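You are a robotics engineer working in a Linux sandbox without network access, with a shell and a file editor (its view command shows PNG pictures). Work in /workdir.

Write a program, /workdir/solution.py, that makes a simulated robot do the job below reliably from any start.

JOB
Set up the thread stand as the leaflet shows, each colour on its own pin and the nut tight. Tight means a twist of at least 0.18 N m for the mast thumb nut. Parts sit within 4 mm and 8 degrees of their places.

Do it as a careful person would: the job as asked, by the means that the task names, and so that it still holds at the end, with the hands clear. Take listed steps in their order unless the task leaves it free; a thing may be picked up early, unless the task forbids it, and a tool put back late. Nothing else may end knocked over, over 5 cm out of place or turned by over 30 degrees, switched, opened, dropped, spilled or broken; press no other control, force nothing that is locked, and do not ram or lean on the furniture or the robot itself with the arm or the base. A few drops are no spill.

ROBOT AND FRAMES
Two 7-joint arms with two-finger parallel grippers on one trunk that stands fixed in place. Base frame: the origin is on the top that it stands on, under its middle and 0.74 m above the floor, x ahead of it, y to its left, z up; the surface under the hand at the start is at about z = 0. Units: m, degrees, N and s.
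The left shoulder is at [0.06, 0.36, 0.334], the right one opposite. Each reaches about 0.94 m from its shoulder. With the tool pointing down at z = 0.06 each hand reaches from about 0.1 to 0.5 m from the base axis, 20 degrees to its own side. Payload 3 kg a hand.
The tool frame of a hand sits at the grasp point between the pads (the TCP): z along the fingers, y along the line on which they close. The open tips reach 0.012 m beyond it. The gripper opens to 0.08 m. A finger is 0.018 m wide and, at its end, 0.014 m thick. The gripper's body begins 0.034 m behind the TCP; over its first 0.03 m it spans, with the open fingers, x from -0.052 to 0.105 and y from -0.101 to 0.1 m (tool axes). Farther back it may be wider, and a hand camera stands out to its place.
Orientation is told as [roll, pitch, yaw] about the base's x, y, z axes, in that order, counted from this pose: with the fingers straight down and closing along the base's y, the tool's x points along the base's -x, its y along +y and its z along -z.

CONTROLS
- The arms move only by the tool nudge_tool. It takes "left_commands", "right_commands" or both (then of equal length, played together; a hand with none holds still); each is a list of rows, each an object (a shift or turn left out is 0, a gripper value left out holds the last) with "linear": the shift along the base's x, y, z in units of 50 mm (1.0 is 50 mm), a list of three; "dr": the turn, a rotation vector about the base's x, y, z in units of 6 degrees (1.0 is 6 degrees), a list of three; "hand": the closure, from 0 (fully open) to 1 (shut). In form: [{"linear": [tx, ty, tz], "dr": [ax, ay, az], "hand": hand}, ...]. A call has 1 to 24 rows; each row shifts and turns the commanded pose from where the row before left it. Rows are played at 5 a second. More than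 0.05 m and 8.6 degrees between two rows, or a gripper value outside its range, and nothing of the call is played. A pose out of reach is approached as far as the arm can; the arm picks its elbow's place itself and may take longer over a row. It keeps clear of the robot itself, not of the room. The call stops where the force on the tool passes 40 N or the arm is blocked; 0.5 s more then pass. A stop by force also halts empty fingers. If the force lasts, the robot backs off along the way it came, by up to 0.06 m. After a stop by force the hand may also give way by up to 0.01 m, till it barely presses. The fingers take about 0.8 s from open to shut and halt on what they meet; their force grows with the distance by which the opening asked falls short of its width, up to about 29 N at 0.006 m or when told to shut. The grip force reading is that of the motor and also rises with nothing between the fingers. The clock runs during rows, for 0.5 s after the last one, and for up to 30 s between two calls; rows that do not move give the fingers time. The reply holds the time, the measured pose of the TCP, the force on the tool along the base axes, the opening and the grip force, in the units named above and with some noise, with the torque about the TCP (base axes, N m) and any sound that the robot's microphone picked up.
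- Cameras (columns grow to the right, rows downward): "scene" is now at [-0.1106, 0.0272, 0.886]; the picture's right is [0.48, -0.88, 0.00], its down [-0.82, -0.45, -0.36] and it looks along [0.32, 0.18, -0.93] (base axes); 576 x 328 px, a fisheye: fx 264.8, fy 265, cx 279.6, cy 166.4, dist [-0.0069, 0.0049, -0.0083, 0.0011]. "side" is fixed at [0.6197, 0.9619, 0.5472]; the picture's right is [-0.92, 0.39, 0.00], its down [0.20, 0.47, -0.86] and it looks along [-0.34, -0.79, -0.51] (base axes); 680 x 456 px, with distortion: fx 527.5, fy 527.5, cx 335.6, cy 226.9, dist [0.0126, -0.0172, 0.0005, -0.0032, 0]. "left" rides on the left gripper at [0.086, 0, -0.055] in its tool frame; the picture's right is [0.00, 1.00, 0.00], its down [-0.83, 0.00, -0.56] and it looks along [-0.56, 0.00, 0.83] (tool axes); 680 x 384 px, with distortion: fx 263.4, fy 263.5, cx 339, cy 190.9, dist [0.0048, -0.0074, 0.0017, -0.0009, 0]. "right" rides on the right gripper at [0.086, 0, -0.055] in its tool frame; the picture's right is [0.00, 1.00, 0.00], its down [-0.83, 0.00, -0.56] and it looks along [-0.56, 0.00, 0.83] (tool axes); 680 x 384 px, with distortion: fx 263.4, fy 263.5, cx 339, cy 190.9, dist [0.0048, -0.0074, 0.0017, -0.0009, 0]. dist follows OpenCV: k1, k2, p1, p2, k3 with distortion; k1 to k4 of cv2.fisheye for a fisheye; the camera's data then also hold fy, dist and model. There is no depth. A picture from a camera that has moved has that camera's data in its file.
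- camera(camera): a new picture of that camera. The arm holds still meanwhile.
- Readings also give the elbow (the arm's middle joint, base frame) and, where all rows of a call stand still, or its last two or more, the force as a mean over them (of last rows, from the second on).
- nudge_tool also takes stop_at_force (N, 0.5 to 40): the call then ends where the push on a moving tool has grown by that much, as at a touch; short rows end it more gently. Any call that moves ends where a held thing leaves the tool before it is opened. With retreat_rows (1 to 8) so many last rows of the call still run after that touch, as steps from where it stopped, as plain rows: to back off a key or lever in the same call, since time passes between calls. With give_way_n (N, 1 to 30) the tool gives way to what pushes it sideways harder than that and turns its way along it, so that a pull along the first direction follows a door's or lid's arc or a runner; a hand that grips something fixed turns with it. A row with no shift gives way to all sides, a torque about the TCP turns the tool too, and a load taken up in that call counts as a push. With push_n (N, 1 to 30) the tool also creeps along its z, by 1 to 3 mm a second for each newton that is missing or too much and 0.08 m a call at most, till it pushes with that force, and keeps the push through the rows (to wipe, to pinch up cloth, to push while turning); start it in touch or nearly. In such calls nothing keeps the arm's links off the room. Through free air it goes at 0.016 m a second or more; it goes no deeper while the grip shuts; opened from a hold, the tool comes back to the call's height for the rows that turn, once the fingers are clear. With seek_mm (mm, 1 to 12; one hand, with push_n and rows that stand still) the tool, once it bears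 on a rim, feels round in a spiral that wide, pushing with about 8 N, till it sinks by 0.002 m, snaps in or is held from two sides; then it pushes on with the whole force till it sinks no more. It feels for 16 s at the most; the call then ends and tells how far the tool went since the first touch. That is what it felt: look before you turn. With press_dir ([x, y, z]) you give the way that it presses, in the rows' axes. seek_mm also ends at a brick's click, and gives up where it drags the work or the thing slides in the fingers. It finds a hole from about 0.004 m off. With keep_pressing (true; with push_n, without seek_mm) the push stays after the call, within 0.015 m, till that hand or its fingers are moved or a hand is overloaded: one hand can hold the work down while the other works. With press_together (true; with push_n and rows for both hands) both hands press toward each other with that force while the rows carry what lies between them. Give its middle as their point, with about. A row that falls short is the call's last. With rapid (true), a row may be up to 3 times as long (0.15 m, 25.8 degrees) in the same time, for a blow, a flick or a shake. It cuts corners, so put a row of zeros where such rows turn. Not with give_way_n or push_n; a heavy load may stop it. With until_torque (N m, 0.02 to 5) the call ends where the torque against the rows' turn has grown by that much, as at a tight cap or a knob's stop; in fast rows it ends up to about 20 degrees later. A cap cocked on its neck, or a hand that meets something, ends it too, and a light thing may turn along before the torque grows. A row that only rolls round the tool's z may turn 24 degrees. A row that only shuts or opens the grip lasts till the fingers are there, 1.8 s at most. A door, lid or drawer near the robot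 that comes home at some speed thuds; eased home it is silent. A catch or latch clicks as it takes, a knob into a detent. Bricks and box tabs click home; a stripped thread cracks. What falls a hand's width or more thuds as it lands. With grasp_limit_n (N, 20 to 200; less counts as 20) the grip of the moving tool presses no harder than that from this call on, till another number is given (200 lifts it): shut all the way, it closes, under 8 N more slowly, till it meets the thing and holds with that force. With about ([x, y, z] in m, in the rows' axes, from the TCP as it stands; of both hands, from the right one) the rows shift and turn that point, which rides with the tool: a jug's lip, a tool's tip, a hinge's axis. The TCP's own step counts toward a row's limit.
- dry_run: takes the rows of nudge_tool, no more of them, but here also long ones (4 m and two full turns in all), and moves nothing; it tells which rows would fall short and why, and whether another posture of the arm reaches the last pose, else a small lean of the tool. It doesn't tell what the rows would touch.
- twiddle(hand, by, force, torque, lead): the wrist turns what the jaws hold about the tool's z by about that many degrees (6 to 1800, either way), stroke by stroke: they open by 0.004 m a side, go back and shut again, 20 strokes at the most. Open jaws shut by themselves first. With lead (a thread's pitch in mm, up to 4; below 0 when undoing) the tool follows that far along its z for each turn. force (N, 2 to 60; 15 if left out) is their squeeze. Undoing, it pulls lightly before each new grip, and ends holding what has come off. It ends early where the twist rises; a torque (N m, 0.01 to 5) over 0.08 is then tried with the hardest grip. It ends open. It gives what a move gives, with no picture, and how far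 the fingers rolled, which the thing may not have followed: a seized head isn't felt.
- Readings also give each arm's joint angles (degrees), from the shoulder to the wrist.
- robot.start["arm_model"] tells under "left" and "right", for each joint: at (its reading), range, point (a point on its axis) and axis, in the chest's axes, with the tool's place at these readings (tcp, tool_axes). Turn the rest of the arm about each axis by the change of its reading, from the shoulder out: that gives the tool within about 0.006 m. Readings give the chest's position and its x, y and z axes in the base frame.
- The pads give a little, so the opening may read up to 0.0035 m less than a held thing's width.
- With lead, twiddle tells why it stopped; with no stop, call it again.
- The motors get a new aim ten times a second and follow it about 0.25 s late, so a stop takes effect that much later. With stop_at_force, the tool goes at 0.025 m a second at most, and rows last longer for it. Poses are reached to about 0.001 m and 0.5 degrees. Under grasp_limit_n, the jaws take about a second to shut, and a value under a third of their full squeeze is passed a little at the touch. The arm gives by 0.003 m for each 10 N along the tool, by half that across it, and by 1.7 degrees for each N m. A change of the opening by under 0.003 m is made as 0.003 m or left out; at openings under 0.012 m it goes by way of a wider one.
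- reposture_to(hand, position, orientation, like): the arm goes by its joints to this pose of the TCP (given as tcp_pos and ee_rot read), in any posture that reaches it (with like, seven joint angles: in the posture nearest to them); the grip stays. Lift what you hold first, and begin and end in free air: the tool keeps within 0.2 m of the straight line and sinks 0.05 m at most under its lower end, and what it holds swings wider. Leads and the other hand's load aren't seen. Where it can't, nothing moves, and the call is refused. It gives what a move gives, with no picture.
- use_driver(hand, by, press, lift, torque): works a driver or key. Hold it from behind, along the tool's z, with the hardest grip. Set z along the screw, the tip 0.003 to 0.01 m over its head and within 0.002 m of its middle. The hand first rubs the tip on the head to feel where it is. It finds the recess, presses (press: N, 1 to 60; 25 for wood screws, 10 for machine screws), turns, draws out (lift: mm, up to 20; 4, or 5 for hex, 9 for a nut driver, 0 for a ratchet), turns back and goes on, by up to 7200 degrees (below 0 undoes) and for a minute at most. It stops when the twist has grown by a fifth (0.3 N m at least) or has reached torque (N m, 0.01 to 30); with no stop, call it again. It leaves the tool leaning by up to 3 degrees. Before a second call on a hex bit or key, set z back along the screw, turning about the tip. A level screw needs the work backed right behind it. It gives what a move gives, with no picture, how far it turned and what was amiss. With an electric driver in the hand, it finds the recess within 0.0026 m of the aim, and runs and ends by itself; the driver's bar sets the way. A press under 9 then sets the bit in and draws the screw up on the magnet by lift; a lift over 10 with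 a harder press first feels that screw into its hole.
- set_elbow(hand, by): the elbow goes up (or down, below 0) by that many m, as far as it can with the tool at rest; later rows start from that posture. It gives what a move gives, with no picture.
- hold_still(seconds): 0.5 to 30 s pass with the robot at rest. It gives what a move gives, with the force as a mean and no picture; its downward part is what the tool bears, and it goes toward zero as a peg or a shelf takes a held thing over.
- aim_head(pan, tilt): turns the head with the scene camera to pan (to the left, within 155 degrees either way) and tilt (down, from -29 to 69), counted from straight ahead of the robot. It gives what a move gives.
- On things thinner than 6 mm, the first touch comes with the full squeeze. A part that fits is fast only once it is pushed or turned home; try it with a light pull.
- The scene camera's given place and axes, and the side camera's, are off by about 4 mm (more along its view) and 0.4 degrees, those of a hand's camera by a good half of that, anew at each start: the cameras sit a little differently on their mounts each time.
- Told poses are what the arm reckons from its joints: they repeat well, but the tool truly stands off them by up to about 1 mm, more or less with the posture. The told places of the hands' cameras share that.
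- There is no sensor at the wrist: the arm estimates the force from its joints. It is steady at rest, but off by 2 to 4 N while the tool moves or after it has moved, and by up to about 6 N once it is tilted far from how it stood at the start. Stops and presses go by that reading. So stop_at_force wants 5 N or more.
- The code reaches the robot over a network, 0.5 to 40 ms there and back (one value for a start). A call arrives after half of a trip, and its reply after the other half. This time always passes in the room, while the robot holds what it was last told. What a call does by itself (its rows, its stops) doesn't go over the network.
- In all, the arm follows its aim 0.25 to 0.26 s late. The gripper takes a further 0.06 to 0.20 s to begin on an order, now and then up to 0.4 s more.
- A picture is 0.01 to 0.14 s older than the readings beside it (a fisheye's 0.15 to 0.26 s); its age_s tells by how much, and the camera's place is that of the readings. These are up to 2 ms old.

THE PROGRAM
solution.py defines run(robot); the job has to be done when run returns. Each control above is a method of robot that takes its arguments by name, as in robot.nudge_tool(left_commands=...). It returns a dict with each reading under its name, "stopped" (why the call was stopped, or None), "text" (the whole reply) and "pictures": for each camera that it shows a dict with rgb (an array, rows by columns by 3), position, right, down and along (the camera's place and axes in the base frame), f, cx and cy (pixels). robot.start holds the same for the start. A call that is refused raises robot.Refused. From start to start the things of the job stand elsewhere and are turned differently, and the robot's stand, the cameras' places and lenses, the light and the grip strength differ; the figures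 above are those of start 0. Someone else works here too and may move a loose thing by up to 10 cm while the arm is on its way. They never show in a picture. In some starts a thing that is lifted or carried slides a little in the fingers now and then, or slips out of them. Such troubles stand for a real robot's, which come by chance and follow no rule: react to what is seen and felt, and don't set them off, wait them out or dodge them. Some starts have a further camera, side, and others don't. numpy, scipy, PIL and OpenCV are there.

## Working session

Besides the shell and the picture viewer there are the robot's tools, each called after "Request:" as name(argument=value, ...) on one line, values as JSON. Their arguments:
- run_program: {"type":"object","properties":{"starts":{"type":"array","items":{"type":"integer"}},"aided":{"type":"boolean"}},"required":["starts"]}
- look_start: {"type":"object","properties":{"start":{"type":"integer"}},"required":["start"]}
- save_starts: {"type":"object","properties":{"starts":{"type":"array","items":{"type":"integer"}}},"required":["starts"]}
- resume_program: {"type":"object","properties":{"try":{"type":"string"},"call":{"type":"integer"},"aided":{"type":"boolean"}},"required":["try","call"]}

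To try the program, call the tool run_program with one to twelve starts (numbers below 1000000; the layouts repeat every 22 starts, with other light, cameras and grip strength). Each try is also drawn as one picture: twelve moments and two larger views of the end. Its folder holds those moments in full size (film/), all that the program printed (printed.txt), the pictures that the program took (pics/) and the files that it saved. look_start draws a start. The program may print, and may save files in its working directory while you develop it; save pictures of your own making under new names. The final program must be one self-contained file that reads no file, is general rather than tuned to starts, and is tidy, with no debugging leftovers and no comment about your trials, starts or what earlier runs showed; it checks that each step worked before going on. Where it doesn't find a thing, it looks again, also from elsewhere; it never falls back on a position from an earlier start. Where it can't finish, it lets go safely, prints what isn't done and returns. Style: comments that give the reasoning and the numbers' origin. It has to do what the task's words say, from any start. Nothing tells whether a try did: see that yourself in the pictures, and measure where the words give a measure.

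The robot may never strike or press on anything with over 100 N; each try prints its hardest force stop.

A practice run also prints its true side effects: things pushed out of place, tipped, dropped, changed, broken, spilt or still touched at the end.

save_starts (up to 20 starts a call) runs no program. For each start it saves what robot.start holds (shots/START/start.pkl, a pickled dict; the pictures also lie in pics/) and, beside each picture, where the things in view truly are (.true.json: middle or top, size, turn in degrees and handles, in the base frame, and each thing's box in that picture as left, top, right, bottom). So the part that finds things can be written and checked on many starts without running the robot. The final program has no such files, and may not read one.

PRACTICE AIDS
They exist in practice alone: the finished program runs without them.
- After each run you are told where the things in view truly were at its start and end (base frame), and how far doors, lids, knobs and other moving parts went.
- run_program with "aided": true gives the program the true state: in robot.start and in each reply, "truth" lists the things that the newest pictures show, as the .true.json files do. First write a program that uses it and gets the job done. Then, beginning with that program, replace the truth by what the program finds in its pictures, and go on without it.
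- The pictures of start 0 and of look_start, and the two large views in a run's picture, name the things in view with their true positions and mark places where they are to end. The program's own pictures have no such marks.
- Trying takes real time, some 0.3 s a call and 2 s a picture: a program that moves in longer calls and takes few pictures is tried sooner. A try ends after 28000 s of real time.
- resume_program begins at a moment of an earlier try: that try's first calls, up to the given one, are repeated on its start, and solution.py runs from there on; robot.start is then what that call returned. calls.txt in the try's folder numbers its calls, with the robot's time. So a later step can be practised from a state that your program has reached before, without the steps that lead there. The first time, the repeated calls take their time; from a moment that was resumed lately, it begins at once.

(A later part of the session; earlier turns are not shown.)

```bash
cd /workdir/dev; cat src/6_room.py src/8_rig.py
```

```text
# ----------------------------------------------------------------- workplace

FAR = 3.0
TABLE_TOP = box([-FAR, -FAR, -1], [FAR, FAR, 0])
# Until the mast has been found, all of this space counts as taken: up to the mast's top on the
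# table, the leaflet and the wall behind it, the shelf and lamp overhead, and the racking on the right.
UNSEEN = np.array([box([0.2, -FAR, 0], [FAR, FAR, 0.23]), box([0, -FAR, 0], [FAR, FAR, 0.13]),
                   box([0.6, -FAR, 0], [FAR, FAR, 0.26]), box([0.7, -FAR, 0], [FAR, FAR, FAR]),
                   box([0.275, -FAR, 0.71], [FAR, FAR, FAR]), box([0.275, 0.44, 0.645], [FAR, FAR, FAR]),
                   box([0.3, -FAR, 0.672], [FAR, FAR, FAR]), box([-FAR, -FAR, 0], [0.37, -0.66, FAR])])
# The workplace's furniture, measured from the foot of the mast's rest, which is built into it.
BOARD = (-0.275, 0.033, -0.078, 0.17)
FURNITURE = np.array([
    box([-0.121, -0.30, 0], [0.18, -0.099, 0.082]),  # the bin of cloths, with its round corner
    box([-0.141, -0.30, 0], [0, -0.119, 0.082]),
    frustum(0.021, 0, 0.021, 0.082, (-0.121, -0.119)),
    box([-0.284, -0.305, 0], [-0.14, -0.147, 0.029]),  # the dish with the pressing cloth
    placed(box([-0.003, 0.08, -0.1], [0.3, 0.53, 0.325]), pose([0.06, 0, 0], about_y(30 * DEG))),  # the leaflet
    box([0.25, -FAR, 0], [FAR, FAR, FAR]),  # the wall
    box([-0.13, -0.18, 0.672], [-0.04, 0.79, FAR]),  # the lamp under the shelf
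    box([-0.16, -FAR, 0.71], [FAR, FAR, FAR]),  # the shelf, and the brackets at its ends
    box([-0.16, 0.90, 0.645], [FAR, 0.95, FAR]), box([-0.16, -0.65, 0.645], [FAR, -0.60, FAR])])
LIGHT = slice(0, 4)  # of these, the bin and the dish stand loose
# The cloths heap over the rims of bin and dish. They are soft, but they blind a camera.
CLOTHS = np.array([box([-0.13, -0.29, 0], [0.17, -0.11, 0.16]), box([-0.275, -0.29, 0], [-0.15, -0.122, 0.05])])

# Anything loose may have been moved since it was last seen, so the hands cross above all of it.
LOOSE_TOP = BOARD_TOP + CONE.height
LOOSE = box([-FAR, -FAR, -1], [FAR, FAR, LOOSE_TOP])
SNUG, ROOMY = 2.5 * MM, 20 * MM  # the least room for the hand: going straight up or down, and across
# About how near the controller lets the balls come: to their own arm's trunk, to the other arm's
# trunk, to the rest of that arm, and to the robot's body.
MARGINS = (32 * MM, 10 * MM, 35 * MM, 28 * MM)
WRIST_BERTH = 0.25  # and it keeps a wrist's centre this far from the other shoulder's


def room_left(points, solids, radii=0.0, most=0.05):
    """For each set of points (n, m, 3), its distance from the solids, up to the most that matters."""
    result = np.full(len(points), most)
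    for index, cloud in enumerate(points):
        middle = (cloud.min(axis=0) + cloud.max(axis=0)) / 2
        size = np.sqrt(((cloud - middle) ** 2).sum(axis=1).max()) + np.max(radii) + most
        near = solids[plane_distances(middle[None], solids)[0].max(axis=1) < size]
        if len(near):
            planes = near.swapaxes(0, 1).reshape(-1, 4).astype(np.float32)
            gaps = (planes[:, :3] @ cloud.T.astype(np.float32) + planes[:, 3:]).reshape(SIDES + 2, len(near), -1)
            result[index] = min(most, (gaps.max(axis=0).min(axis=0) - radii).min())
    return result


def ball_gaps(balls, radii, others, other_radii):
    apart = np.linalg.norm(balls[:, :, None] - others[:, None], axis=-1)
    return (apart - radii[:, None] - other_radii).min(axis=(1, 2))


class World:
    """What stands where, and what room that leaves the arms."""

    def __init__(self, start):
        chest = pose(start['chest position'], np.array(start['chest axes']).T)
        self.arms = {hand: Arm(start['arm_model'][hand], chest) for hand in HANDS}
        self.parts, self.rest, self.screens, self.lost = [], None, [], {}
        self.fixtures, self.floors, self.cloths = NO_SOLIDS, TABLE_TOP[None], NO_SOLIDS
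        self.margins, self.brush = np.array(MARGINS), 0.0
        # The robot's still parts: the post of its head, which leans back, and the arms' feet.
        post = pose([-0.03, 0, 0.05], about_y(-9 * DEG))
        self.body = [frustum(0.05, 0, 0.05, 0.09, (-0.03, 0)), placed(frustum(0.025, 0, 0.025, 0.95), post),
                     box([-0.16, -0.07, 0.03], [-0.03, 0.07, 0.09]), box([-0.25, -0.08, 0.82], [-0.06, 0.08, 1])]
        for arm in self.arms.values():
            foot = pose([*arm.shoulder[:2], 0])
            self.body += [placed(frustum(0.078, 0, 0.06, 0.14), foot),
                          placed(box([-0.155, -0.095, 0], [-0.02, 0.095, 0.07]), foot)]
        self.body = np.array(self.body)

    def furnish(self, mast):
        foot = pose([*mast.pose[:2, 3], 0])
        self.rest = Part(RACK, shifted(foot, UP * BOARD_TOP))
        self.screens = [self.rest, Part(BIN, shifted(foot, [0.02, -0.2, 0]))]
        racking = box([-FAR, -FAR, 0], [foot[0, 3] - 0.12, min(-0.66, foot[1, 3] - 0.30), FAR])
        self.fixtures = np.r_[placed(FURNITURE, foot), self.rest.solids(), [racking]]
        board = box([BOARD[0], BOARD[2], -1], [BOARD[1], BOARD[3], BOARD_TOP])
        self.floors, self.cloths = np.array([TABLE_TOP, placed(board, foot)]), placed(CLOTHS, foot)

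    def forget(self, part):
        self.parts.remove(part)
        self.lost[part.shape] = part

    def obstacles(self, without=None):
        solids = np.r_[self.fixtures if self.rest else UNSEEN, solids_of([part for part in self.parts if part is not without])]
        solids[LIGHT, :, 3] += self.brush * (abs(solids[LIGHT, :, 2]) < 0.5)
        return solids

    def levels(self, point, reach=0.015):
        """The heights on which a loose part may rest, within reach of a point."""
        spots = np.r_[Shape.corners(reach, reach, 4 * MM, point[:2]), [[*point[:2], 4 * MM]]]
        plate = solids_of([part for part in self.parts if part.shape is BASE])
        on_plate, on_board, levels = inside(spots, plate), inside(spots, self.floors[1:]), set()
        if on_plate.any():
            tops = [part.pose[2, 3] + part.shape.height for part in self.parts
                    if part.shape is not MAST and part.pose[2, 3] > 0.012 and inside(part.pose[None, :3, 3] * [1, 1, 0], plate)]
            levels |= {PLATE_TOP * MM} | {np.mean([top for top in tops if abs(top - other) < 5 * MM]) - SAG for other in tops}
        if on_board.any():
            levels.add(BOARD_TOP)
        if not (on_plate | on_board).all():  # the left board isn't mapped; it begins beyond the base
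            levels |= {0} if self.rest and point[1] < self.rest.pose[1, 3] + 0.36 else {0, BOARD_TOP, SLAT_TOP}
        return np.array(sorted(levels)) + SAG

    def self_room(self, hand, postures, idle):
        """The room to spare to each part of the robot; idle is the other arm's posture."""
        balls, others = self.arms[hand].balls(postures), self.arms[other_hand(hand)].balls(idle[None])
        off_shoulder = np.linalg.norm(balls[:, WRIST_CENTRE] - self.arms[other_hand(hand)].shoulder, axis=1) - WRIST_BERTH
        return np.array([ball_gaps(balls[:, WRIST], RADII[WRIST], balls[:, TRUNK], RADII[TRUNK]),
                         np.minimum(ball_gaps(balls[:, MOVING], RADII[MOVING], others[:, TRUNK], RADII[TRUNK]), off_shoulder),
                         ball_gaps(balls[:, MOVING], RADII[MOVING], others[:, TRUNK.stop:], RADII[TRUNK.stop:]),
                         room_left(balls[:, LINKS.start:], self.body, RADII[LINKS.start:], 0.08)]) - self.margins[:, None]

    def shun(self, hand, postures, idle):
        """The controller has kept the arm from these postures: widen the margin that is tightest there."""
        rooms = self.self_room(hand, postures, idle).min(axis=1)
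        if rooms.min() < 0.03:
            self.margins[rooms.argmin()] += max(0, rooms.min()) + 3 * MM


def other_hand(hand):
    return HANDS[hand == 'left']


# --------------------------------------------------------------------- paths

STEP = 0.03  # a row's length in free air, for 0.15 m/s
# The most that each joint turns in one move by the joints: over so little, the robot goes straight.
STRIDE = np.radians([30, 30, 30, 30, 45, 45, 90])


def leg(start, end, step=STEP):
    swing = np.linalg.norm(turn_of(end[:3, :3] @ start[:3, :3].T))
    count = int(np.ceil(max(distance(start, end) / step, swing / (7.5 * DEG), 1)))
    return np.array([between(start, end, share) for share in np.arange(1, count + 1) / count])


def strides(start, end, share=1.0):
    count = int(np.ceil(abs((end - start) / STRIDE).max() / share + 1e-6))
    return np.linspace(start, end, count + 1)[1:]


def at_height(frame, z):
    return shifted(frame, UP * (z - frame[2, 3]))


# A pose that the tool might take. It comes down to it along slant, whose z is 1.
Option = namedtuple('Option', 'cost tool slant')


def station(option, cloud, level):
    """The pose on the way to an option at which the cloud is clear of the level and of all that might be loose."""
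    rise = max(level, LOOSE_TOP) + ROOMY + 2 * MM - carry(option.tool, cloud)[:, 2].min()
    return shifted(option.tool, option.slant * max(0, rise))


class Planner:
    """Plans for one hand while the other arm stands still."""

    def __init__(self, world, hand, idle, without=None):
        self.world, self.hand, self.idle = world, hand, idle
        self.arm, self.solids = world.arms[hand], world.obstacles(without)

    def room(self, postures, leeway=0.0):
        """The room to spare round the links, with some leeway toward the robot's own parts."""
        outer = room_left(self.arm.balls(postures)[:, LINKS], np.r_[self.solids, self.world.floors], RADII[LINKS])
        return np.minimum(outer - 5 * MM, self.world.self_room(self.hand, postures, self.idle).min(axis=0) + leeway)

    def stances(self, options, cloud, level, enough=40):
        """The ways to hold one of the options, coming down to it from its station.

        Each is (cost, the option's index, the posture at the station); the cheapest come first.
        """
        if not options:
            return []
        tools = np.array([option.tool for option in options])
        tops = np.array([station(option, cloud, level) for option in options])
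        postures, which = self.arm.postures_for(tools)
        costs, found = np.array([option.cost for option in options])[which] + self.arm.strain(postures), []
        for batch in np.array_split(np.argsort(costs), len(costs) // 50 + 1):
            room = np.ones(len(batch))
            for share in (0, 0.25, 0.5, 0.75, 1):
                if len(batch):
                    goals = (tools + share * (tops - tools))[which[batch]]
                    postures[batch], reached = self.arm.solve(postures[batch], goals, rounds=3 if share else 0)
                    room = np.minimum(room, self.room(postures[batch], leeway=2.5 * self.world.brush * (1 - share)))
                    batch, room = batch[reached & (room > 0)], room[reached & (room > 0)]
            found += zip(costs[batch] + 2 * ramp(room, 0.02, 0), which[batch], postures[batch])
            if len(found) >= enough:
                break
        return sorted(found, key=lambda stance: stance[0])

    def follow(self, posture, poses, least=0.0):
        """The posture after the tool has gone through the poses, or None if the arm can't follow."""
        for goal in poses:
            after, reached = self.arm.solve(posture[None], goal, rounds=3)
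            if not reached[0] or abs(after - posture).max() > 25 * DEG or self.room(after)[0] < least:
                return None
            posture = after[0]
        return posture

    def way_out(self, posture, tool, cloud):
        """The posture and pose straight above these where the hand has room to cross, or the most it can get."""
        least = min(0.0, self.room(posture[None])[0] - 2 * MM)
        snug = min(SNUG, room_left(carry(tool[None], cloud), self.solids)[0] - MM)
        best = self.crossing_room(posture[None], cloud)[0], posture, tool
        while best[0] < 0 and tool[2, 3] < 0.45:
            tool = shifted(tool, UP * 0.015)
            posture = self.follow(posture, [tool], least)
            if posture is None or room_left(carry(tool[None], cloud), self.solids)[0] < snug:
                break
            room = self.crossing_room(posture[None], cloud)[0]
            if room > best[0] + MM:
                best = room, posture, tool
        return best[1:]

    def crossing_room(self, postures, cloud):
        """The room to spare, with the hand ROOMY from everything and its fingers below the level."""
        tools = self.arm.tools(postures)
        hand = room_left(carry(tools, cloud[::3]), np.r_[self.solids, LOOSE[None]]) - ROOMY
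        return np.where(tools[:, 2, 2] < -0.2, np.minimum(self.room(postures), hand), -1)

    def route(self, start, goal, cloud):
        """Postures a stride apart that lead to the goal, or None. The straight way is tried first,
        and then ways over postures that are scattered about it, ever more widely."""
        ends = np.array([start, goal])
        lacking = np.minimum(self.crossing_room(ends, cloud) - 2 * MM, 0)

        def free(postures):  # an end that lacks room may be left, as long as the room grows
            excuse = (lacking * ramp(cdist(postures / STRIDE, ends / STRIDE), 1.5, 0)).min(axis=1)
            return self.crossing_room(postures, cloud) >= excuse

        chance = np.random.default_rng()
        for spread in (0, 0.5, 1.0, 1.5):
            nodes = start + chance.random((250 if spread else 0, 1)) * (goal - start)
            nodes = np.clip(nodes + spread * STRIDE * chance.normal(size=nodes.shape), *self.arm.limits + [[0.1], [-0.1]])
            nodes = np.r_[ends, nodes[free(nodes)]] if spread else ends
            lengths, checked = cdist(nodes / STRIDE, nodes / STRIDE) ** 1.5 + 1, set()
            for _ in range(60):
                before = dijkstra(lengths, indices=1, return_predecessors=True)[1]
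                if before[0] < 0:
                    break
                hops = [(0, before[0])]
                while hops[-1][1] != 1:
                    hops.append((hops[-1][1], before[hops[-1][1]]))
                for a, b in set(hops) - checked:
                    checked.add((a, b))
                    if not free(strides(nodes[a], nodes[b], 0.1)).all():
                        lengths[a, b] = lengths[b, a] = 0
                if all(lengths[hop] for hop in hops):
                    return np.concatenate([strides(nodes[a], nodes[b]) for a, b in hops])
        return None


# --------------------------------------------------------------------- moves

TOUCH = 7  # N; the force reading is off by up to 4 N in motion
GENTLE = 3 * MM  # a row's length on the way down: the blow at a touch grows with the speed
BERTHS = [(0.46, 0.64), (0.44, 0.56), (0.38, 0.5), (0.44, 0.45)]  # for the idle hand: as far out as there is room
LENS, GAZE = np.array([0.086, 0, -0.055]), unit(np.array([-0.56, 0, 0.83]))  # of a hand camera


class Mishap(Exception):
    """A step didn't go as planned; it may be tried again."""


def viewpoint(target, away, yaw=0, pitch=0):
    """The tool pose whose camera looks at the target; at a pitch of 34 degrees it looks straight down."""
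    axes = about_z(yaw * DEG) @ about_y(pitch * DEG) @ TOOL_DOWN
    return pose(np.array(target) - axes @ (LENS + away * GAZE), axes)


def rows_along(poses):
    shifts = np.diff(poses[:, :3, 3], axis=0) / 0.05
    turns = turn_of(poses[1:, :3, :3] @ poses[:-1, :3, :3].swapaxes(1, 2)) / (6 * DEG)
    return [{'linear': shift, 'dr': swing} for shift, swing in zip(shifts.tolist(), turns.tolist())]


class Rig:
    """The robot. One hand works at a time, while the other is parked."""

    def __init__(self, robot):
        self.robot, self.readings = robot, robot.start
        self.world = World(robot.start)
        self.cameras = {hand: Camera() for hand in HANDS}
        self.hand, self.parked = None, {}
        self.load, self.width = None, None  # the part in the hand, and its width between the fingers
        self.grasp, self.hold = None, None  # the tool's pose in its frame: when it was taken, and now

    @property
    def tool(self):
        axes = Rotation.from_euler('xyz', self.readings[f'{self.hand}_ee_rot'], degrees=True).as_matrix()
        return pose(self.readings[f'{self.hand}_tcp_pos'], axes @ TOOL_DOWN)

    @property
    def gap(self):
        return self.readings[f'{self.hand}_finger_gap']

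    @property
    def cloud(self):
        """The points of the hand and its load, in the tool's frame."""
        points = hand_points(self.gap)
        return np.r_[points, carry(inverse(self.hold), self.load.shape.bulk)] if self.load else points

    def posture(self, hand):
        return np.radians(self.readings[f'{hand}_joint angles']) * self.world.arms[hand].signs

    def planner(self):
        return Planner(self.world, self.hand, self.posture(other_hand(self.hand)), self.load)

    def shun(self, postures):
        self.world.shun(self.hand, postures, self.posture(other_hand(self.hand)))

    def call(self, control, **arguments):
        """Use a control of the robot; returns why it was stopped, or None."""
        try:
            self.readings = getattr(self.robot, control)(**arguments)
        except self.robot.Refused as refusal:
            if 'like' in arguments:
                self.shun(strides(self.posture(self.hand), np.radians(arguments['like']) * self.world.arms[self.hand].signs, 0.2))
            raise Mishap(f'{control} was refused: {refusal}') from refusal
        if self.load:
            self.load.pose = self.tool @ inverse(self.hold)
        return self.readings['stopped']

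    def nudge(self, rows, **options):
        return self.act('nudge_tool', **{f'{self.hand}_commands': rows}, **options)

    def act(self, control, **arguments):
        """The same, and see that the load is still there."""
        stopped = self.call(control, **arguments)
        if self.load and stopped:
            self.call('hold_still', seconds=1.2)  # jaws that have lost their load need this long to shut
        # They may have shut on a pin or on the mast's tenon instead; or on a cone's neck, which still holds it.
        if self.load and self.gap < min(0.65 * self.width, 0.02):
            part = self.load
            self.release()
            self.world.forget(part)
            raise Mishap(f'the {part.shape.name} has slipped out of the fingers')
        return stopped

    def move(self, poses, **options):
        """Go through the poses and let the arm settle. The rows are counted from the measured
        pose, which takes out what friction has left of the last move."""
        for first in range(0, len(poses), 20):
            path = np.r_[[self.tool], leg(self.tool, poses[first], 0.045), poses[first + 1:first + 20]]
            stopped = self.nudge(rows_along(path)[:22] + [{}] * 2, **options)
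            if stopped:
                return stopped
            if distance(self.tool, path[-1]) > 8 * MM:
                self.shun(self.posture(self.hand)[None])
                raise Mishap(f'the {self.hand} arm fell short')
        return None

    def go_straight(self, goal):
        stopped = distance(self.tool, goal) > 3 * MM and self.move(leg(self.tool, goal))
        if stopped:
            raise Mishap(f'the {self.hand} arm was stopped: {stopped}')

    def feel_to(self, goal, step=STEP, force=TOUCH):
        """Go straight and slowly, up to a touch. True if it got there."""
        if goal[2, 3] < self.tool[2, 3] - 5 * MM:
            step = min(step, GENTLE)
        return not self.move(leg(self.tool, goal, step), stop_at_force=force)

    def set_gap(self, gap):
        if abs(gap - self.gap) > 2 * MM:
            self.nudge([{'hand': float(np.clip(1 - gap / 0.08, 0, 1))}, {}, {}])

    def release(self):
        self.load = None
        self.set_gap(opening(self.width))

    def go_by_joints(self, posture):
        arm = self.world.arms[self.hand]
        tool = arm.tools(posture[None])[0]
        angles = Rotation.from_matrix(tool[:3, :3] @ TOOL_DOWN).as_euler('xyz', degrees=True)
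        return self.act('reposture_to', hand=self.hand, position=tool[:3, 3].tolist(),
                        orientation=angles.tolist(), like=np.degrees(posture * arm.signs).tolist())

    def cross(self, postures):
        """Go through the postures; if the arm is stopped, it draws back to the last one."""
        for posture in postures:
            before, stopped = self.posture(self.hand), self.go_by_joints(posture)
            if stopped:
                self.go_by_joints(before)
                raise Mishap(f'the {self.hand} arm was stopped: {stopped}')

    def within_reach(self, goal):
        rows = rows_along(np.r_[[self.tool], leg(self.tool, goal)])
        return 'fall short' not in self.robot.dry_run(**{f'{self.hand}_commands': rows})['text']

    def approach(self, options, level=0.0, extra_cost=None):
        """Go to the station of the best of these options, and return its pose."""
        for _ in range(3):  # where the controller has kept the arm from a way, another is planned
            margins = self.world.margins.copy()
            try:
                return self.try_approach(options, level, extra_cost)
            except Mishap:
                if (margins == self.world.margins).all():
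                    raise
        raise Mishap(f'the {self.hand} arm is kept from going there')

    def try_approach(self, options, level, extra_cost):
        planner, cloud = self.planner(), self.cloud
        extra_cost = extra_cost or (lambda posture: 0.1 * abs(posture - self.posture(self.hand)).sum())
        stances = sorted(planner.stances(options, cloud, level), key=lambda way: way[0] + extra_cost(way[2]))
        for _, index, posture in stances[:6]:
            goal, top = options[index].tool, station(options[index], cloud, level)
            here, high = planner.way_out(self.posture(self.hand), self.tool, cloud)
            route = planner.route(here, planner.way_out(posture, top, cloud)[0], cloud)
            if route is not None:
                self.go_straight(high)
                self.cross(route)
                self.go_straight(top)
                if distance(top, goal) < MM or self.within_reach(goal):
                    return goal
        raise Mishap(f'the {self.hand} arm finds no way there')

    def go_to_any(self, tools):
        """Go to the first of these poses in free air that can be reached."""
        solids = np.r_[self.world.obstacles(self.load), LOOSE[None]]
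        free = np.flatnonzero(room_left(carry(np.array(tools), self.cloud), solids) > ROOMY)
        self.approach([Option(0.4 * rank, tools[index], UP) for rank, index in enumerate(free)])

    def park(self):
        side = 1 if self.hand == 'left' else -1
        self.go_to_any([pose([x, side * y, z], TOOL_DOWN) for x, y in BERTHS for z in (0.28, 0.32)])
        self.parked[self.hand] = self.posture(self.hand)

    def use(self, hand):
        if hand != self.hand:
            self.hand = other_hand(hand)
            self.park()
            self.hand = hand

    def look(self):
        picture = self.robot.camera(camera=self.hand)['pictures'][self.hand]
        return View(picture, self.cameras[self.hand], self.tool, self.gap)
```

```bash
cd /workdir/dev; cat src/7_grips.py; cat key.sh; cat dbg.py; cat tools.py
```

```text
# ----------------------------------------------------------- grips and seats

# Where the fingers take a part: (height of the TCP on its axis, width there, cost), in mm.
# Deep grips come first, since they leave room for a part to slide.
GRIPS = {PAD: [(14, 58, 0)], HOLDER: [(37, 36, 0), (46, 34, 1.5), (52, 33, 3)],
         CONE: [(92, 49, 0), (117, 29, 1), (70, 54, 1.5)], MAST: [(191, 10, 0), (150, 14, 1)],
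         ARM: [(8, 20, 0), (12, 20, 1)], SPACER: [(14.5, 24, 0)], NUT: [(15.5, 25, 0)]}
LYING_GRIPS = {HOLDER: [(28, 38, 0)], MAST: [(160, 14, 0), (135, 14, 1)], SPACER: [(9, 24, 0)], NUT: [(11.5, 25, 0)]}
SPINS = {MAST: 4, ARM: 2}  # a square part is taken across its flats; a round one from any side
LEANS = (0, 10, -10, 20, -20, 26, -26, 32, -32, 45, -45, 60, -60, 75, -75, 90, -90, 110, -110, 135, -135)
TIPS = {shape: (0, 10, -10, 20, -20) for shape in (HOLDER, SPACER, NUT)}  # these topple only beyond 38 degrees


class Seat:
    """Where a part belongs, in the frame of what carries it (mm).

    entry is the height over the seat at which the part meets its pin or hole, and drop
    how far it may slide by itself if the hand can't follow. play is the miss that still enters.
    """

    def __init__(self, name, shape, carrier, place, entry, drop, play, degrees=0):
        self.name, self.shape, self.carrier, self.part = name, shape, carrier, None
        self.local = pose(np.array(place) * MM, about_z(degrees * DEG))
        self.entry, self.drop, self.play = np.array([entry, drop, play]) * MM


def leaflet():
    """The seats in the leaflet's steps. Seen from the FRONT label, the cones are black and white
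    in front and green and khaki behind; the lower arm serves black and khaki."""
    pins = {'black': (-1, 1), 'white': (-1, -1), 'green': (1, 1), 'khaki': (1, -1)}
    pins = {colour: np.array(side) * PIN_PITCH for colour, side in pins.items()}
    on_pad = PLATE_TOP + 10
    return [
        [Seat(f'pad for {colour}', PAD, BASE, [*pin, PLATE_TOP], PIN_TOP - PLATE_TOP, 48, 2.5)
         for colour, pin in pins.items()],
        [Seat(f'holder for {colour}', HOLDER, BASE, [*pin, on_pad], PIN_TOP - on_pad, 12, 1.8)
         for colour, pin in pins.items()],
        [Seat('mast', MAST, BASE, [0, 0, PLATE_TOP], 46 - PLATE_TOP, 0, 2.5, degrees=45)],
        [Seat(f'{colour} cone', CONE, BASE, [*pin, on_pad], PIN_TOP - on_pad, 0, 5) for colour, pin in pins.items()],
        [Seat('lower guide arm', ARM, MAST, [0, 0, 176], 44, 12, 2.5, degrees=90)],
        [Seat('spacer', SPACER, MAST, [0, 0, 182], 38, 6, 2.5)],
        [Seat('upper guide arm', ARM, MAST, [0, 0, 200], 20, 0, 2.5)],
        [Seat('nut', NUT, MAST, [0, 0, 206], 14, 0, 1.4)]]


def spins(count):
    return [pose(axes=about_z(2 * np.pi * index / count)) for index in range(count)]


def grips(part):
    """For each grip: its cost, the tool's pose in the part's frame, the part's width there,
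    and the tool poses that take the part so."""
    upright = tilt(part.pose) < 40 * DEG
    table = GRIPS[part.shape] if upright else LYING_GRIPS.get(part.shape, GRIPS[part.shape])
    holds = [(cost + abs(abs(lean) - (0 if upright else 45)) / 15,
              pose(UP * height * MM, about_y(lean * DEG) @ TOOL_DOWN), width * MM)
             for height, width, cost in table for lean in LEANS if abs(lean) <= 60 or not upright]
    if part.shape is PAD and upright:  # a grip 4 mm short of the middle spares some reach; much more would squeeze the pad out
        holds += [(cost + 3, shifted(hold, [-np.sign(hold[0, 2]) * 4 * MM, 0, 0]), width)
                  for cost, hold, width in holds if 0.4 < abs(hold[0, 2]) < 0.8]
    return [(cost, hold, width, [part.pose @ spin @ hold for spin in spins(SPINS.get(part.shape, 36))])
            for cost, hold, width in sorted(holds, key=lambda grip: grip[0])]


def any_grips(part):
    """The same for a small part that is only to be moved: by its sides or by its ends, however it
    lies. The fingertips have to reach below its middle."""
    holds, along = [], np.arctan2(*part.pose[1::-1, 0 if part.shape is ARM else 2])
    for lean in LEANS[:11]:
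        for yaw in (quarter + askew for quarter in range(0, 360, 90) for askew in (0, 12, -12)):
            for back in np.array([0, 5, 9]) * MM:
                axes = about_z(along + yaw * DEG) @ about_y(lean * DEG) @ TOOL_DOWN
                tool = pose(part.middle - back * axes[:, 2], axes)
                hold = inverse(part.pose) @ tool
                width = np.ptp(part.shape.bulk @ hold[:3, 1])
                if width < 0.062:
                    holds.append((abs(lean) / 15 + back / (5 * MM) + bool(yaw % 90), hold, width, [tool]))
    return sorted(holds, key=lambda grip: grip[0])


def centred(shape, hold):
    """The hold after the jaws have shut: they draw the part to their middle."""
    if abs(hold[2, 1]) > 0.5:  # held by its ends
        return shifted(hold, UP * (shape.height / 2 - hold[2, 3]))
    return shifted(hold, -hold[:3, 1] * (hold[:2, 1] @ hold[:2, 3]))


def standing_poses(spot):
    return [pose(spot) @ spin for spin in spins(12)]


def lying_poses(part, spot):
    """The part at the spot as it lies now, facing any way."""
    lying = shifted(part.pose, -np.r_[part.middle[:2], lowest(part)])
    return [frame @ lying for frame in standing_poses(spot)]


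def opening(width):
    return min(0.08, width + 0.011)


def usable(tool):
    """The fingers point downward, and close about level."""
    return tool[2, 2] < -np.cos(65 * DEG) and abs(tool[2, 1]) < np.sin(22 * DEG)


def hand_options(world, tools, gap, solids, rise_by=0.0, floor=0.0, most_lift=6 * MM, aslant=False):
    """Those tool poses that leave the hand room, down to them from straight above or, if that is
    allowed, along the fingers. A pose is raised as far as the table asks, and by up to rise_by
    for other things."""
    cloud, options = hand_points(gap), []
    for tool in filter(usable, tools):
        points = carry(tool, cloud)
        lift = max(0, 2 * MM - min(room_left(points[None], world.floors)[0], points[:, 2].min() - floor))
        if lift > most_lift + rise_by:
            continue
        cost, rise = np.inf, 0
        for extra in np.arange(lift, max(lift, rise_by) + MM / 2, 2 * MM):
            if extra / (30 * MM) > cost:
                break
            room = room_left((points + UP * extra)[None], solids)[0]
            if room > SNUG:
                cost, rise = min((cost, rise), (3 * ramp(room, 7 * MM, SNUG) + extra / (30 * MM), extra))
        cost += 2.5 * inside(points[::8], world.cloths).any()
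        shares = (0, 0.4, 1) if aslant and tool[2, 2] > -np.cos(8 * DEG) else (0,)
        for share in shares if cost < np.inf else ():
            slant = UP + share * (tool[:3, 2] / tool[2, 2] - UP)
            room = room_left(points + UP * rise + np.array([0.015, 0.04, 0.08])[:, None, None] * slant, solids).min()
            if room > SNUG:
                options.append(Option(cost + share + 2 * ramp(room, 12 * MM, SNUG) + lift / (3 * MM),
                                      shifted(tool, UP * rise), slant))
    return options


def pick_options(world, part, tools, width):
    on_slats = part.shape is ARM and lowest(part) > SLAT_TOP - 3 * MM
    lying_mast = part.shape is MAST and tilt(part.pose) > 40 * DEG  # the fingertips' corners will do for it
    return hand_options(world, tools, opening(width), world.obstacles(), floor=max(0, lowest(part) - 7 * MM * on_slats),
                        most_lift=(12 if lying_mast else 6) * MM, aslant=part.shape is not MAST or lying_mast)


def place_options(world, part, goals, hold, width, drop, tips=(0,)):
    """Tool poses that put the part, held so, at one of the goal poses; or tipped by one of some
    angles, from which it falls square by itself."""
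    options, solids = [], world.obstacles(part)
    for tip in tips:
        tipped = pose(axes=turn(hold[:3, 1] * tip * DEG))
        tipped = shifted(tipped, -UP * carry(tipped, part.shape.bulk)[:, 2].min() * (tip != 0))
        found = hand_options(world, [goal @ tipped @ hold for goal in goals], opening(width), solids, rise_by=drop)
        options += [option._replace(cost=option.cost + abs(tip) / 8) for option in found]
    return options


#!/bin/bash
# key.sh RUN [from to] : key lines of a log;  ALL=1 for every line
f=$(ls -d /workdir/runs/$1* | head -1)/log.txt
awk -v a=${2:-0} -v b=${3:-99999} '{t=$0; sub(/^\[ */,"",t); t=t+0; if(t>=a&&t<=b) print}' $f | { if [ -n "$ALL" ]; then cat; else grep -v "\]   \|TRACK\|LOAD\|THREAD True\|SITS True\|SURVEY\|CAL"; fi; } | sed 's/  */ /g' | cut -c1-${W:-190}


# ======== DEBUG ========
import pickle, time, builtins, traceback
np.set_printoptions(precision=1, suppress=True, linewidth=200)
_J = []
def _t(): return f"[{_J[0].readings['time_s']:6.1f} {time.process_time():4.0f} c{_N[0]} p{_N[1]}]"
_N = [0, 0]
def print(*a): builtins.print(_t(), *a, flush=True)
def _log(*a):
    with open('log.txt', 'a') as f: builtins.print(_t(), *a, file=f)
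_p = print
def print(*a): _p(*a); _log('>>>', *a)
def _d(p): return f"{p.shape.name} {p.pose[:3,3]*1e3} tilt {tilt(p.pose)/DEG:.1f} yaw {heading(p.pose)/DEG:.1f} s{p.score:.2f}"
def _rooms(s, qs): return ((s.world.self_room(s.hand, qs, s.posture(other_hand(s.hand))).min(axis=1)+s.world.margins-MARGINS)*1e3).round()
def _keep(s, q, what):
    with open('postures.pkl', 'ab') as f: pickle.dump((s.hand, q, s.posture(other_hand(s.hand)), s.gap, what), f)
_call = Rig.call
def call(s, control, **k):
    t = s.readings['time_s']; q = s.posture(s.hand); _N[0] += 1
    try: r = _call(s, control, **k)
    except Mishap as e:
        like = np.radians(k['like']) * s.world.arms[s.hand].signs if 'like' in k else q
        _log('REFUSED', control, s.hand, str(e)[25:], np.array(k.get('position', [0]))*1e3, 'q', np.degrees(like).round(), 'rooms', _rooms(s, strides(q, like, .2))); _keep(s, like, 'refused'); raise
    x = ''
    if control == 'reposture_to':
        like = np.radians(k['like']) * s.world.arms[s.hand].signs
        x = f"dq {np.degrees(like-q).round()} err {np.degrees(abs(like-s.posture(s.hand)).max()):.1f} rooms {_rooms(s, strides(q, like, .2))}"
    else: x = ' '.join(f'{a}={b}' for a, b in k.items() if 'commands' not in a)
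    R = s.readings; _keep(s, s.posture(s.hand), 'ok')
    if 'short' in R['text'] or 'reach' in R['text']: _log('SHORT', 'q', np.degrees(s.posture(s.hand)).round(), _rooms(s, s.posture(s.hand)[None]), [l for l in R['text'].split('\n') if 'short' in l or 'reach' in l]); _keep(s, s.posture(s.hand), 'short')
    _log(f"  {control[:5]} {s.hand[0]} {R['time_s']-t:.1f}s {s.tool[:3,3]*1e3} {np.array(R[s.hand+'_ee_rot'])} F{np.array(R[s.hand+'_ft_force'])} gap {s.gap*1e3:.1f} {x}", (r or '')[:200 if control == 'twiddle' else 70], *re.findall(r'heard.*', R['text']))
    return r
Rig.call = call
_look = Rig.look
def look(s):
    rep = s.robot.camera(camera=s.hand); _N[1] += 1; _N[0] += 1
    pic = rep['pictures'][s.hand]
    v = View(pic, s.cameras[s.hand], s.tool, s.gap); v.n = _N[1]
    with open('looks.pkl', 'ab') as f:
        pickle.dump(dict(n=_N[1], hand=s.hand, tool=s.tool, gap=s.gap, offset=v.camera.offset, gains=v.camera.gains, pic={a: b for a, b in pic.items() if a != 'rgb'},
                     parts=[(p.shape.name, p.pose, p is s.load) for p in s.world.parts], hold=s.hold, truth=rep.get('truth')), f)
    _log('  look', _N[1]); s._truth = rep.get('truth')
    return v
Rig.look = look
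def _err(s, p):
    ts = [t for t in (s._truth or []) if p.shape.name.split()[-1] == t['name'].split()[-1]]
    if not ts: return ''
    m = p.middle if p.shape is not BASE else p.pose[:3, 3] + UP * .045
    t = min(ts, key=lambda t: np.linalg.norm(m - t['centre']))
    return f"ERR {(m - t['centre'])*1e3} tt {t['tilt']} ty {t['yaw']}"
def _wrap(cls, name, after):
    old = getattr(cls, name)
    def new(s, *a, **k):
        r = old(s, *a, **k); after(s, r, *a); return r
    setattr(cls, name, new)
_wrap(Watch, 'survey', lambda s, r: [_log('SURVEY', _d(p), np.median(p.tints, axis=0)*100 if p.tints else '') for p in s.world.parts] and print('survey', len(s.world.parts), 'parts'))
_wrap(Watch, 'calibrate', lambda s, r, *a: _log('CAL', *[(c.offset[:3]*1e3, c.offset[3:]/DEG*10) for c in s.cameras.values()], _d(s.known(BASE)[0]), _err(s, s.known(BASE)[0])))
_wrap(Watch, 'track', lambda s, r, seat, v: _log('TRACK', [x.n for x in v], _d(s.known(BASE)[0]), _err(s, s.known(BASE)[0]), '|', _d(s.known(MAST)[0]) + _err(s, s.known(MAST)[0]) if seat.carrier is MAST else ''))
_wrap(Watch, 'look_at_load', lambda s, r: _log('LOAD', r.n, f'{s.load.score:.2f}', 'hold', s.hold[:3,3]*1e3, turn_of(s.hold[:3,:3].T @ s._h0[:3,:3])/DEG, 'moved', (inverse(s.hold)[:3,3]-inverse(s._h0)[:3,3])*1e3, _err(s, s.load)))
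_wrap(Watch, 'sits', lambda s, r, seat, v: _log('SITS', r, [x.n for x in v], _d(seat.part), 'off', (inverse(s.place_of(seat)) @ _F[0])[:3,3]*1e3, _err(s, seat.part)))
_wrap(Job, 'choose', lambda s, r, seats: _log('PLAN', r.hand, _d(r.part), '->', r.seat.name if r.seat else 'STAGE', f'cost {r.cost:.1f}'))
_wrap(Job, 'thread', lambda s, r, seat, *a: _log('THREAD', r, f'height {s.height_over(seat)*1e3:.1f} entry {seat.entry*1e3:.0f}'))
def _took(s, r, plan): s._h0 = s.hold; _log('TOOK', _d(s.load), f'gap {s.gap*1e3:.1f} lean {180-tilt(s.hold)/DEG:.0f}')
_wrap(Job, 'take', _took)
_watch = Watch.watch
def watch(s, v):
    b = [(p, p.pose) for p in s.world.parts]; _watch(s, v)
    for p, T in b:
        if distance(p.pose, T) > 1e-4 and p is not s.load: _log('MOVED', _d(p), f'by {distance(p.pose, T)*1e3:.0f}')
Watch.watch = watch
_F = [None]; _bf = best_fit
def best_fit(part, *a, **k):
    r = _bf(part, *a, **k); _F[0] = part.pose; return r
_init = Rig.__init__
def init(s, robot): _init(s, robot); _J[:] = [s]
Rig.__init__ = init
_run = run
def run(robot):
    try: _run(robot)
    except Exception: print(traceback.format_exc())
    print('END')
_wrap(Watch, 'find_mast', lambda s, r, v: _log('MAST', [(_d(m), _err(s, m)) for m in s.known(MAST)]))
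import pickle,sys,time
sys.path.insert(0,'/workdir/dev');sys.path.insert(0,'/workdir')
from lib import *
from mont import mont
np.set_printoptions(precision=1,suppress=True,linewidth=170)
MOUNT=pose([.086,0,-.055],turn(turn_of(np.c_[[0,1,0],[-.83,0,-.56],[-.56,0,.83]])))
def view(run,name,cam,gap=.08):
    p=pickle.load(open(f'/workdir/runs/{run}/{name}.pkl','rb'))[0]
    told=pose(p['position'],turn(turn_of(np.c_[p['right'],p['down'],p['along']])))
    return View(p,cam,told@inverse(MOUNT),gap)
def P(shape,x,y,z=0,yaw=0): return Part(shape,pose(np.array([x,y,z])*MM,about_z(yaw*DEG)))
def desc(p): return f"{p.shape.name} {(p.pose[:3,3]*1e3)} tilt {tilt(p.pose)/DEG:.1f} yaw {heading(p.pose)/DEG:.1f}"
def overlay(v,parts,others=(),size=330,crop=True):
    uvs=[];cols=[]
    for p in parts:
        pts,n,off,cl,sh=matches(p,v,2,in_the_way(p,v,list(others)+list(parts)))
        if len(pts): uvs.append(v.pixels(carry(inverse(v.pose),pts)));cols+= [(0,255,0) if c>.5 and abs(o)<.8 else (0,0,255) for o,c in zip(off,cl)]
    uv=np.concatenate(uvs) if uvs else np.zeros((0,2))
    if crop and len(uv):
        c=(uv.min(0)+uv.max(0))/2; sc=size/((uv.max(0)-uv.min(0)).max()*1.15+10); sz=(size,size)
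    else: c=np.array([340,192]);sc=1;sz=(680,384)
    A=np.array([[-sc,0,sz[0]/2+sc*c[0]],[0,-sc,sz[1]/2+sc*c[1]]])
    im=cv2.warpAffine(np.clip(v.image,0,255).astype(np.uint8)[...,::-1].copy(),A,sz,flags=cv2.INTER_CUBIC)
    for a,col in zip(uv@A[:,:2].T+A[:,2],cols): cv2.circle(im,tuple(np.round(a*16).astype(int)),16 if crop else 8,col,-1,cv2.LINE_AA,4)
    return im
def save(ims,cols,labels=None): mont(ims,cols,'/workdir/pics/m.png',labels)
import glob,re
SH={s.name:s for s in (BASE,MAST,ARM,PAD,HOLDER,CONE,SPACER,NUT)}
class Run:
    """Looks of a try made with dbg.py: r=Run('016_start4'); v,parts,load,L=r[19]"""
    def __init__(s,name):
        s.dir=glob.glob(f'/workdir/runs/{name}*')[0];s.L={};f=open(s.dir+'/looks.pkl','rb')
        try:
            while True: l=pickle.load(f);s.L[l['n']]=l
        except EOFError: pass
        s.files=sorted((p for p in glob.glob(s.dir+'/pics/*.png') if not p.split('/')[-1].startswith('000')),key=lambda p:int(p.split('/')[-1].split('_')[0]));s.cams={h:Camera() for h in HANDS}
    def __getitem__(s,n):
        l=s.L[n];cam=s.cams[l['hand']];cam.offset=l['offset'].copy();cam.gains=l['gains']
        v=View(dict(l['pic'],rgb=cv2.imread(s.files[n-1])[...,::-1].copy()),cam,l['tool'],l['gap']);v.n=n
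        parts=[Part(SH[a],p) for a,p,_ in l['parts']];load=next((p for p,x in zip(parts,l['parts']) if x[2]),None)
        return v,parts,load,l
def world_of(r,n):
    """World as it was at look n of a Run."""
    s=int(r.dir.split('start')[-1]);w=World(pickle.load(open(f'/workdir/shots/{s%22}/start.pkl','rb')))
    first=next(k for k in sorted(r.L) if any(a=='mast' for a,_,_ in r.L[k]['parts']))
    w.furnish([Part(MAST,p) for a,p,_ in r.L[first]['parts'] if a=='mast'][0]);w.parts=r[n][1];return w
def calibrated(r,ns):
    vs=[r[n][0] for n in ns]
    for h in HANDS: r.cams[h].offset=[l for l in r.L.values() if l['hand']==h][-1]['offset'].copy()
    return vs
def job_at(r,n):
    """A Job without a robot, as it was at look n; parts within 8 mm of a seat count as seated."""
    j=Job.__new__(Job);j.world=world_of(r,n);j.steps=leaflet();j.seats=[a for b in j.steps for a in b];j.cameras=r.cams
    j.load=next((p for p,x in zip(j.world.parts,r.L[n]['parts']) if x[2]),None)
    for s in j.seats:
        if j.known(s.carrier):
            s.part=next((p for p in j.known(s.shape) if p is not j.load and np.linalg.norm((p.pose-j.place_of(s))[:3,3])<.008),None)
    return j
```

```bash
cd /workdir/dev; ./key.sh 037_start133 0 900 | head -80
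```

```text
[ 107.5 17 c79 p24] MAST [('mast [ 482.9 -243.8 8.5] tilt 0.0 yaw -0.0 s0.89', '')]
[ 132.4 54 c96 p28] >>> survey 18 parts
[ 132.4 67 c96 p28] PLAN right pad [ 320.2 -140.4 8. ] tilt 0.1 yaw -0.1 s0.95 -> pad for black cost 3.6
[ 194.3 67 c110 p30] TOOK pad [ 320.3 -140. 145.3] tilt 0.1 yaw -0.1 s0.97 gap 48.4 lean 0
[ 218.9 79 c125 p33] PLAN left pad [ 179.9 -103.3 0.6] tilt 0.0 yaw 0.0 s0.87 -> pad for white cost 3.6
[ 268.7 80 c143 p35] TOOK pad [ 178.8 -102.9 145.9] tilt 0.1 yaw 0.1 s0.92 gap 48.0 lean 0
[ 293.8 91 c157 p38] PLAN left pad [ 339.7 -292.4 8.6] tilt 0.0 yaw -0.0 s0.94 -> pad for green cost 7.9
[ 332.1 91 c168 p40] TOOK pad [ 340.3 -292.3 146.9] tilt 0.1 yaw -0.1 s0.79 gap 47.6 lean 20
[ 362.7 97 c184 p43] PLAN left pad [ 180.2 -279.7 1.8] tilt 0.0 yaw 0.0 s0.94 -> pad for khaki cost 8.7
[ 397.3 98 c196 p45] TOOK pad [ 179.7 -279.8 145.7] tilt 0.1 yaw 0.1 s0.84 gap 47.6 lean 26
[ 425.0 100 c212 p48] PLAN right holder [ 402.7 -206.9 8.9] tilt 0.0 yaw -0.1 s0.94 -> holder for black cost 2.4
[ 459.6 100 c228 p50] TOOK holder [ 402.1 -206.7 122.9] tilt 0.1 yaw -0.2 s0.83 gap 35.9 lean 0
[ 488.0 102 c243 p53] PLAN right holder [ 419.4 -110.8 8. ] tilt 0.0 yaw -0.0 s0.91 -> holder for white cost 1.7
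[ 509.7 102 c252 p55] TOOK holder [ 419.5 -111.3 123.2] tilt 0.1 yaw 0.1 s0.73 gap 35.5 lean 0
[ 536.9 106 c267 p58] PLAN right holder [ 484.2 -102.7 8. ] tilt 0.0 yaw -0.0 s0.82 -> holder for green cost 1.8
[ 562.8 106 c278 p60] TOOK holder [ 484.3 -104.1 123.6] tilt 0.0 yaw 0.0 s0.75 gap 36.3 lean 0
[ 588.5 108 c292 p63] PLAN right holder [ 413.3 -284.1 9.2] tilt 0.0 yaw -0.0 s0.86 -> holder for khaki cost 4.6
[ 615.6 109 c304 p65] TOOK holder [ 412.7 -284.1 123.5] tilt 0.1 yaw -0.1 s0.73 gap 35.5 lean 0
[ 643.9 110 c319 p68] PLAN right mast [ 482.9 -243.8 8.5] tilt 0.0 yaw -0.0 s0.89 -> mast cost 3.5
[ 650.7 110 c324 p69] >>> Once more: a mast is not where it was.
[ 661.7 111 c332 p70] >>> A picture is left out: the right arm was stopped: stopped (right hand): the force on the tool passed its limit at 63 N (the readings are from after the stop); the c
[ 669.5 123 c338 p71] PLAN right mast [ 545.7 -232.5 8.7] tilt 0.0 yaw 0.0 s0.55 -> mast cost 4.8
[ 698.9 124 c347 p73] TOOK mast [ 546.6 -232.1 72.7] tilt 0.3 yaw 0.3 s0.52 gap 10.5 lean 10
[ 705.8 124 c352 p74] >>> Once more: the base is not where it was.
[ 711.7 125 c356 p75] >>> Once more: the seat of the mast has moved.
[ 722.3 125 c363 p76] >>> Once more: the mast met something over its seat.
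[ 728.5 125 c367 p76] >>> Elsewhere: the mast has slipped out of the fingers.
```

```bash
cd /workdir/dev; ./key.sh 037_start134 850 1700 | head -80
```

```text
[ 851.8 157 c431 p91] PLAN right cone [185.7 220. 1. ] tilt 0.0 yaw -0.2 s0.86 -> khaki cone cost 7.3
[ 871.0 157 c439 p93] TOOK cone [185. 219.2 70.5] tilt 0.1 yaw -0.5 s0.78 gap 47.3 lean 20
[ 900.7 160 c455 p96] PLAN left guide arm [320.5 310.3 15.8] tilt 0.0 yaw 0.0 s0.83 -> lower guide arm cost 5.6
[ 935.0 160 c468 p98] TOOK guide arm [320.6 309.8 153. ] tilt 0.1 yaw -0.1 s0.81 gap 19.5 lean 20
[ 950.8 161 c479 p100] THREAD False height 45.2 entry 44
[ 950.8 161 c479 p100] >>> The lower guide arm has met the rim of its seat.
[ 963.1 161 c488 p101] THREAD False height 29.9 entry 44
[ 963.1 161 c488 p101] >>> The lower guide arm has met the rim of its seat.
[ 971.4 161 c494 p102] THREAD False height 44.8 entry 44
[ 971.4 161 c494 p102] >>> The lower guide arm has met the rim of its seat.
[ 983.9 162 c503 p103] THREAD False height 30.2 entry 44
[ 983.9 162 c503 p103] >>> The lower guide arm has met the rim of its seat.
[ 992.2 162 c509 p104] THREAD False height 45.2 entry 44
[ 992.2 162 c509 p104] >>> The lower guide arm has met the rim of its seat.
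[ 999.8 163 c515 p105] THREAD False height 45.0 entry 44
[ 999.8 163 c515 p105] >>> The lower guide arm has met the rim of its seat.
[1007.5 163 c521 p106] THREAD False height 45.1 entry 44
[1007.5 163 c521 p106] >>> The lower guide arm has met the rim of its seat.
[1008.9 163 c522 p106] >>> Once more: the lower guide arm does not go on.
[1023.7 164 c533 p108] THREAD False height 45.2 entry 44
[1023.7 164 c533 p108] >>> The lower guide arm has met the rim of its seat.
[1036.2 164 c542 p109] THREAD False height 29.9 entry 44
[1036.2 164 c542 p109] >>> The lower guide arm has met the rim of its seat.
[1044.5 164 c548 p110] THREAD False height 44.9 entry 44
[1044.5 164 c548 p110] >>> The lower guide arm has met the rim of its seat.
[1057.1 165 c557 p111] THREAD False height 30.2 entry 44
[1057.1 165 c557 p111] >>> The lower guide arm has met the rim of its seat.
[1065.4 165 c563 p112] THREAD False height 45.1 entry 44
[1065.4 165 c563 p112] >>> The lower guide arm has met the rim of its seat.
[1073.1 165 c569 p113] THREAD False height 45.0 entry 44
[1073.1 165 c569 p113] >>> The lower guide arm has met the rim of its seat.
[1080.8 166 c575 p114] THREAD False height 45.1 entry 44
[1080.8 166 c575 p114] >>> The lower guide arm has met the rim of its seat.
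[1082.2 166 c576 p114] >>> Once more: the lower guide arm does not go on.
[1096.5 166 c587 p116] THREAD False height 45.1 entry 44
[1096.5 166 c587 p116] >>> The lower guide arm has met the rim of its seat.
[1109.1 167 c596 p117] THREAD False height 30.2 entry 44
[1109.1 167 c596 p117] >>> The lower guide arm has met the rim of its seat.
[1117.4 167 c602 p118] THREAD False height 45.2 entry 44
[1117.4 167 c602 p118] >>> The lower guide arm has met the rim of its seat.
[1130.0 167 c611 p119] THREAD False height 30.1 entry 44
[1130.0 167 c611 p119] >>> The lower guide arm has met the rim of its seat.
[1138.3 168 c617 p120] THREAD False height 45.2 entry 44
[1138.3 168 c617 p120] >>> The lower guide arm has met the rim of its seat.
[1145.8 168 c623 p121] THREAD False height 45.0 entry 44
[1145.8 168 c623 p121] >>> The lower guide arm has met the rim of its seat.
[1153.3 168 c629 p122] THREAD False height 45.2 entry 44
[1153.3 168 c629 p122] >>> The lower guide arm has met the rim of its seat.
[1154.6 168 c630 p122] >>> Once more: the lower guide arm does not go on.
[1178.4 170 c642 p123] PLAN left guide arm [321.4 309.8 17.1] tilt 0.0 yaw 0.0 s0.76 -> lower guide arm cost 5.3
[1208.3 170 c653 p125] TOOK guide arm [321.6 309. 152.6] tilt 0.0 yaw 0.0 s0.76 gap 19.5 lean 20
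[1231.4 173 c667 p128] PLAN right spacer [ 319.3 -413.8 8. ] tilt 0.0 yaw 0.1 s0.80 -> spacer cost 7.9
[1267.4 174 c683 p130] TOOK spacer [ 325. -379.2 145.5] tilt 0.0 yaw 0.1 s0.94 gap 23.1 lean 32
[1290.8 175 c698 p133] PLAN left guide arm [320.5 360.1 15.9] tilt 0.0 yaw -0.0 s0.84 -> upper guide arm cost 7.6
[1320.0 175 c711 p135] TOOK guide arm [320.3 359.9 150. ] tilt 0.0 yaw -0.0 s0.75 gap 19.5 lean 20
[1341.4 176 c726 p138] PLAN left nut [ 327.5 -348.6 9.1] tilt 0.0 yaw 0.1 s0.73 -> nut cost 6.9
[1368.0 176 c738 p140] TOOK nut [ 327.2 -348.2 144.9] tilt 0.0 yaw 0.1 s0.76 gap 24.2 lean 0
[1395.4 177 c754 p142] THREAD False height 24.0 entry 14
[1395.4 177 c754 p142] >>> The nut has met the rim of its seat.
[1576.8 177 c775 p146] >>> Once more: the nut is not home.
[1576.8 178 c775 p146] PLAN left nut [356.5 -50.4 220.4] tilt 0.2 yaw 45.0 s0.84 -> nut cost 2.2
[1605.7 178 c784 p148] TOOK nut [355.3 -50.8 260.3] tilt 0.6 yaw -144.6 s0.78 gap 24.2 lean 0
[1608.9 178 c787 p149] >>> Once more: the guide arm is not where it was.
[1612.1 179 c790 p150] >>> Once more: the guide arm is not where it was.
[1615.4 179 c793 p151] >>> Once more: the guide arm is not where it was.
[1682.0 213 c856 p170] PLAN right nut [ 419.4 -223.3 9. ] tilt 0.0 yaw 90.5 s0.82 -> nut cost 2.5
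```

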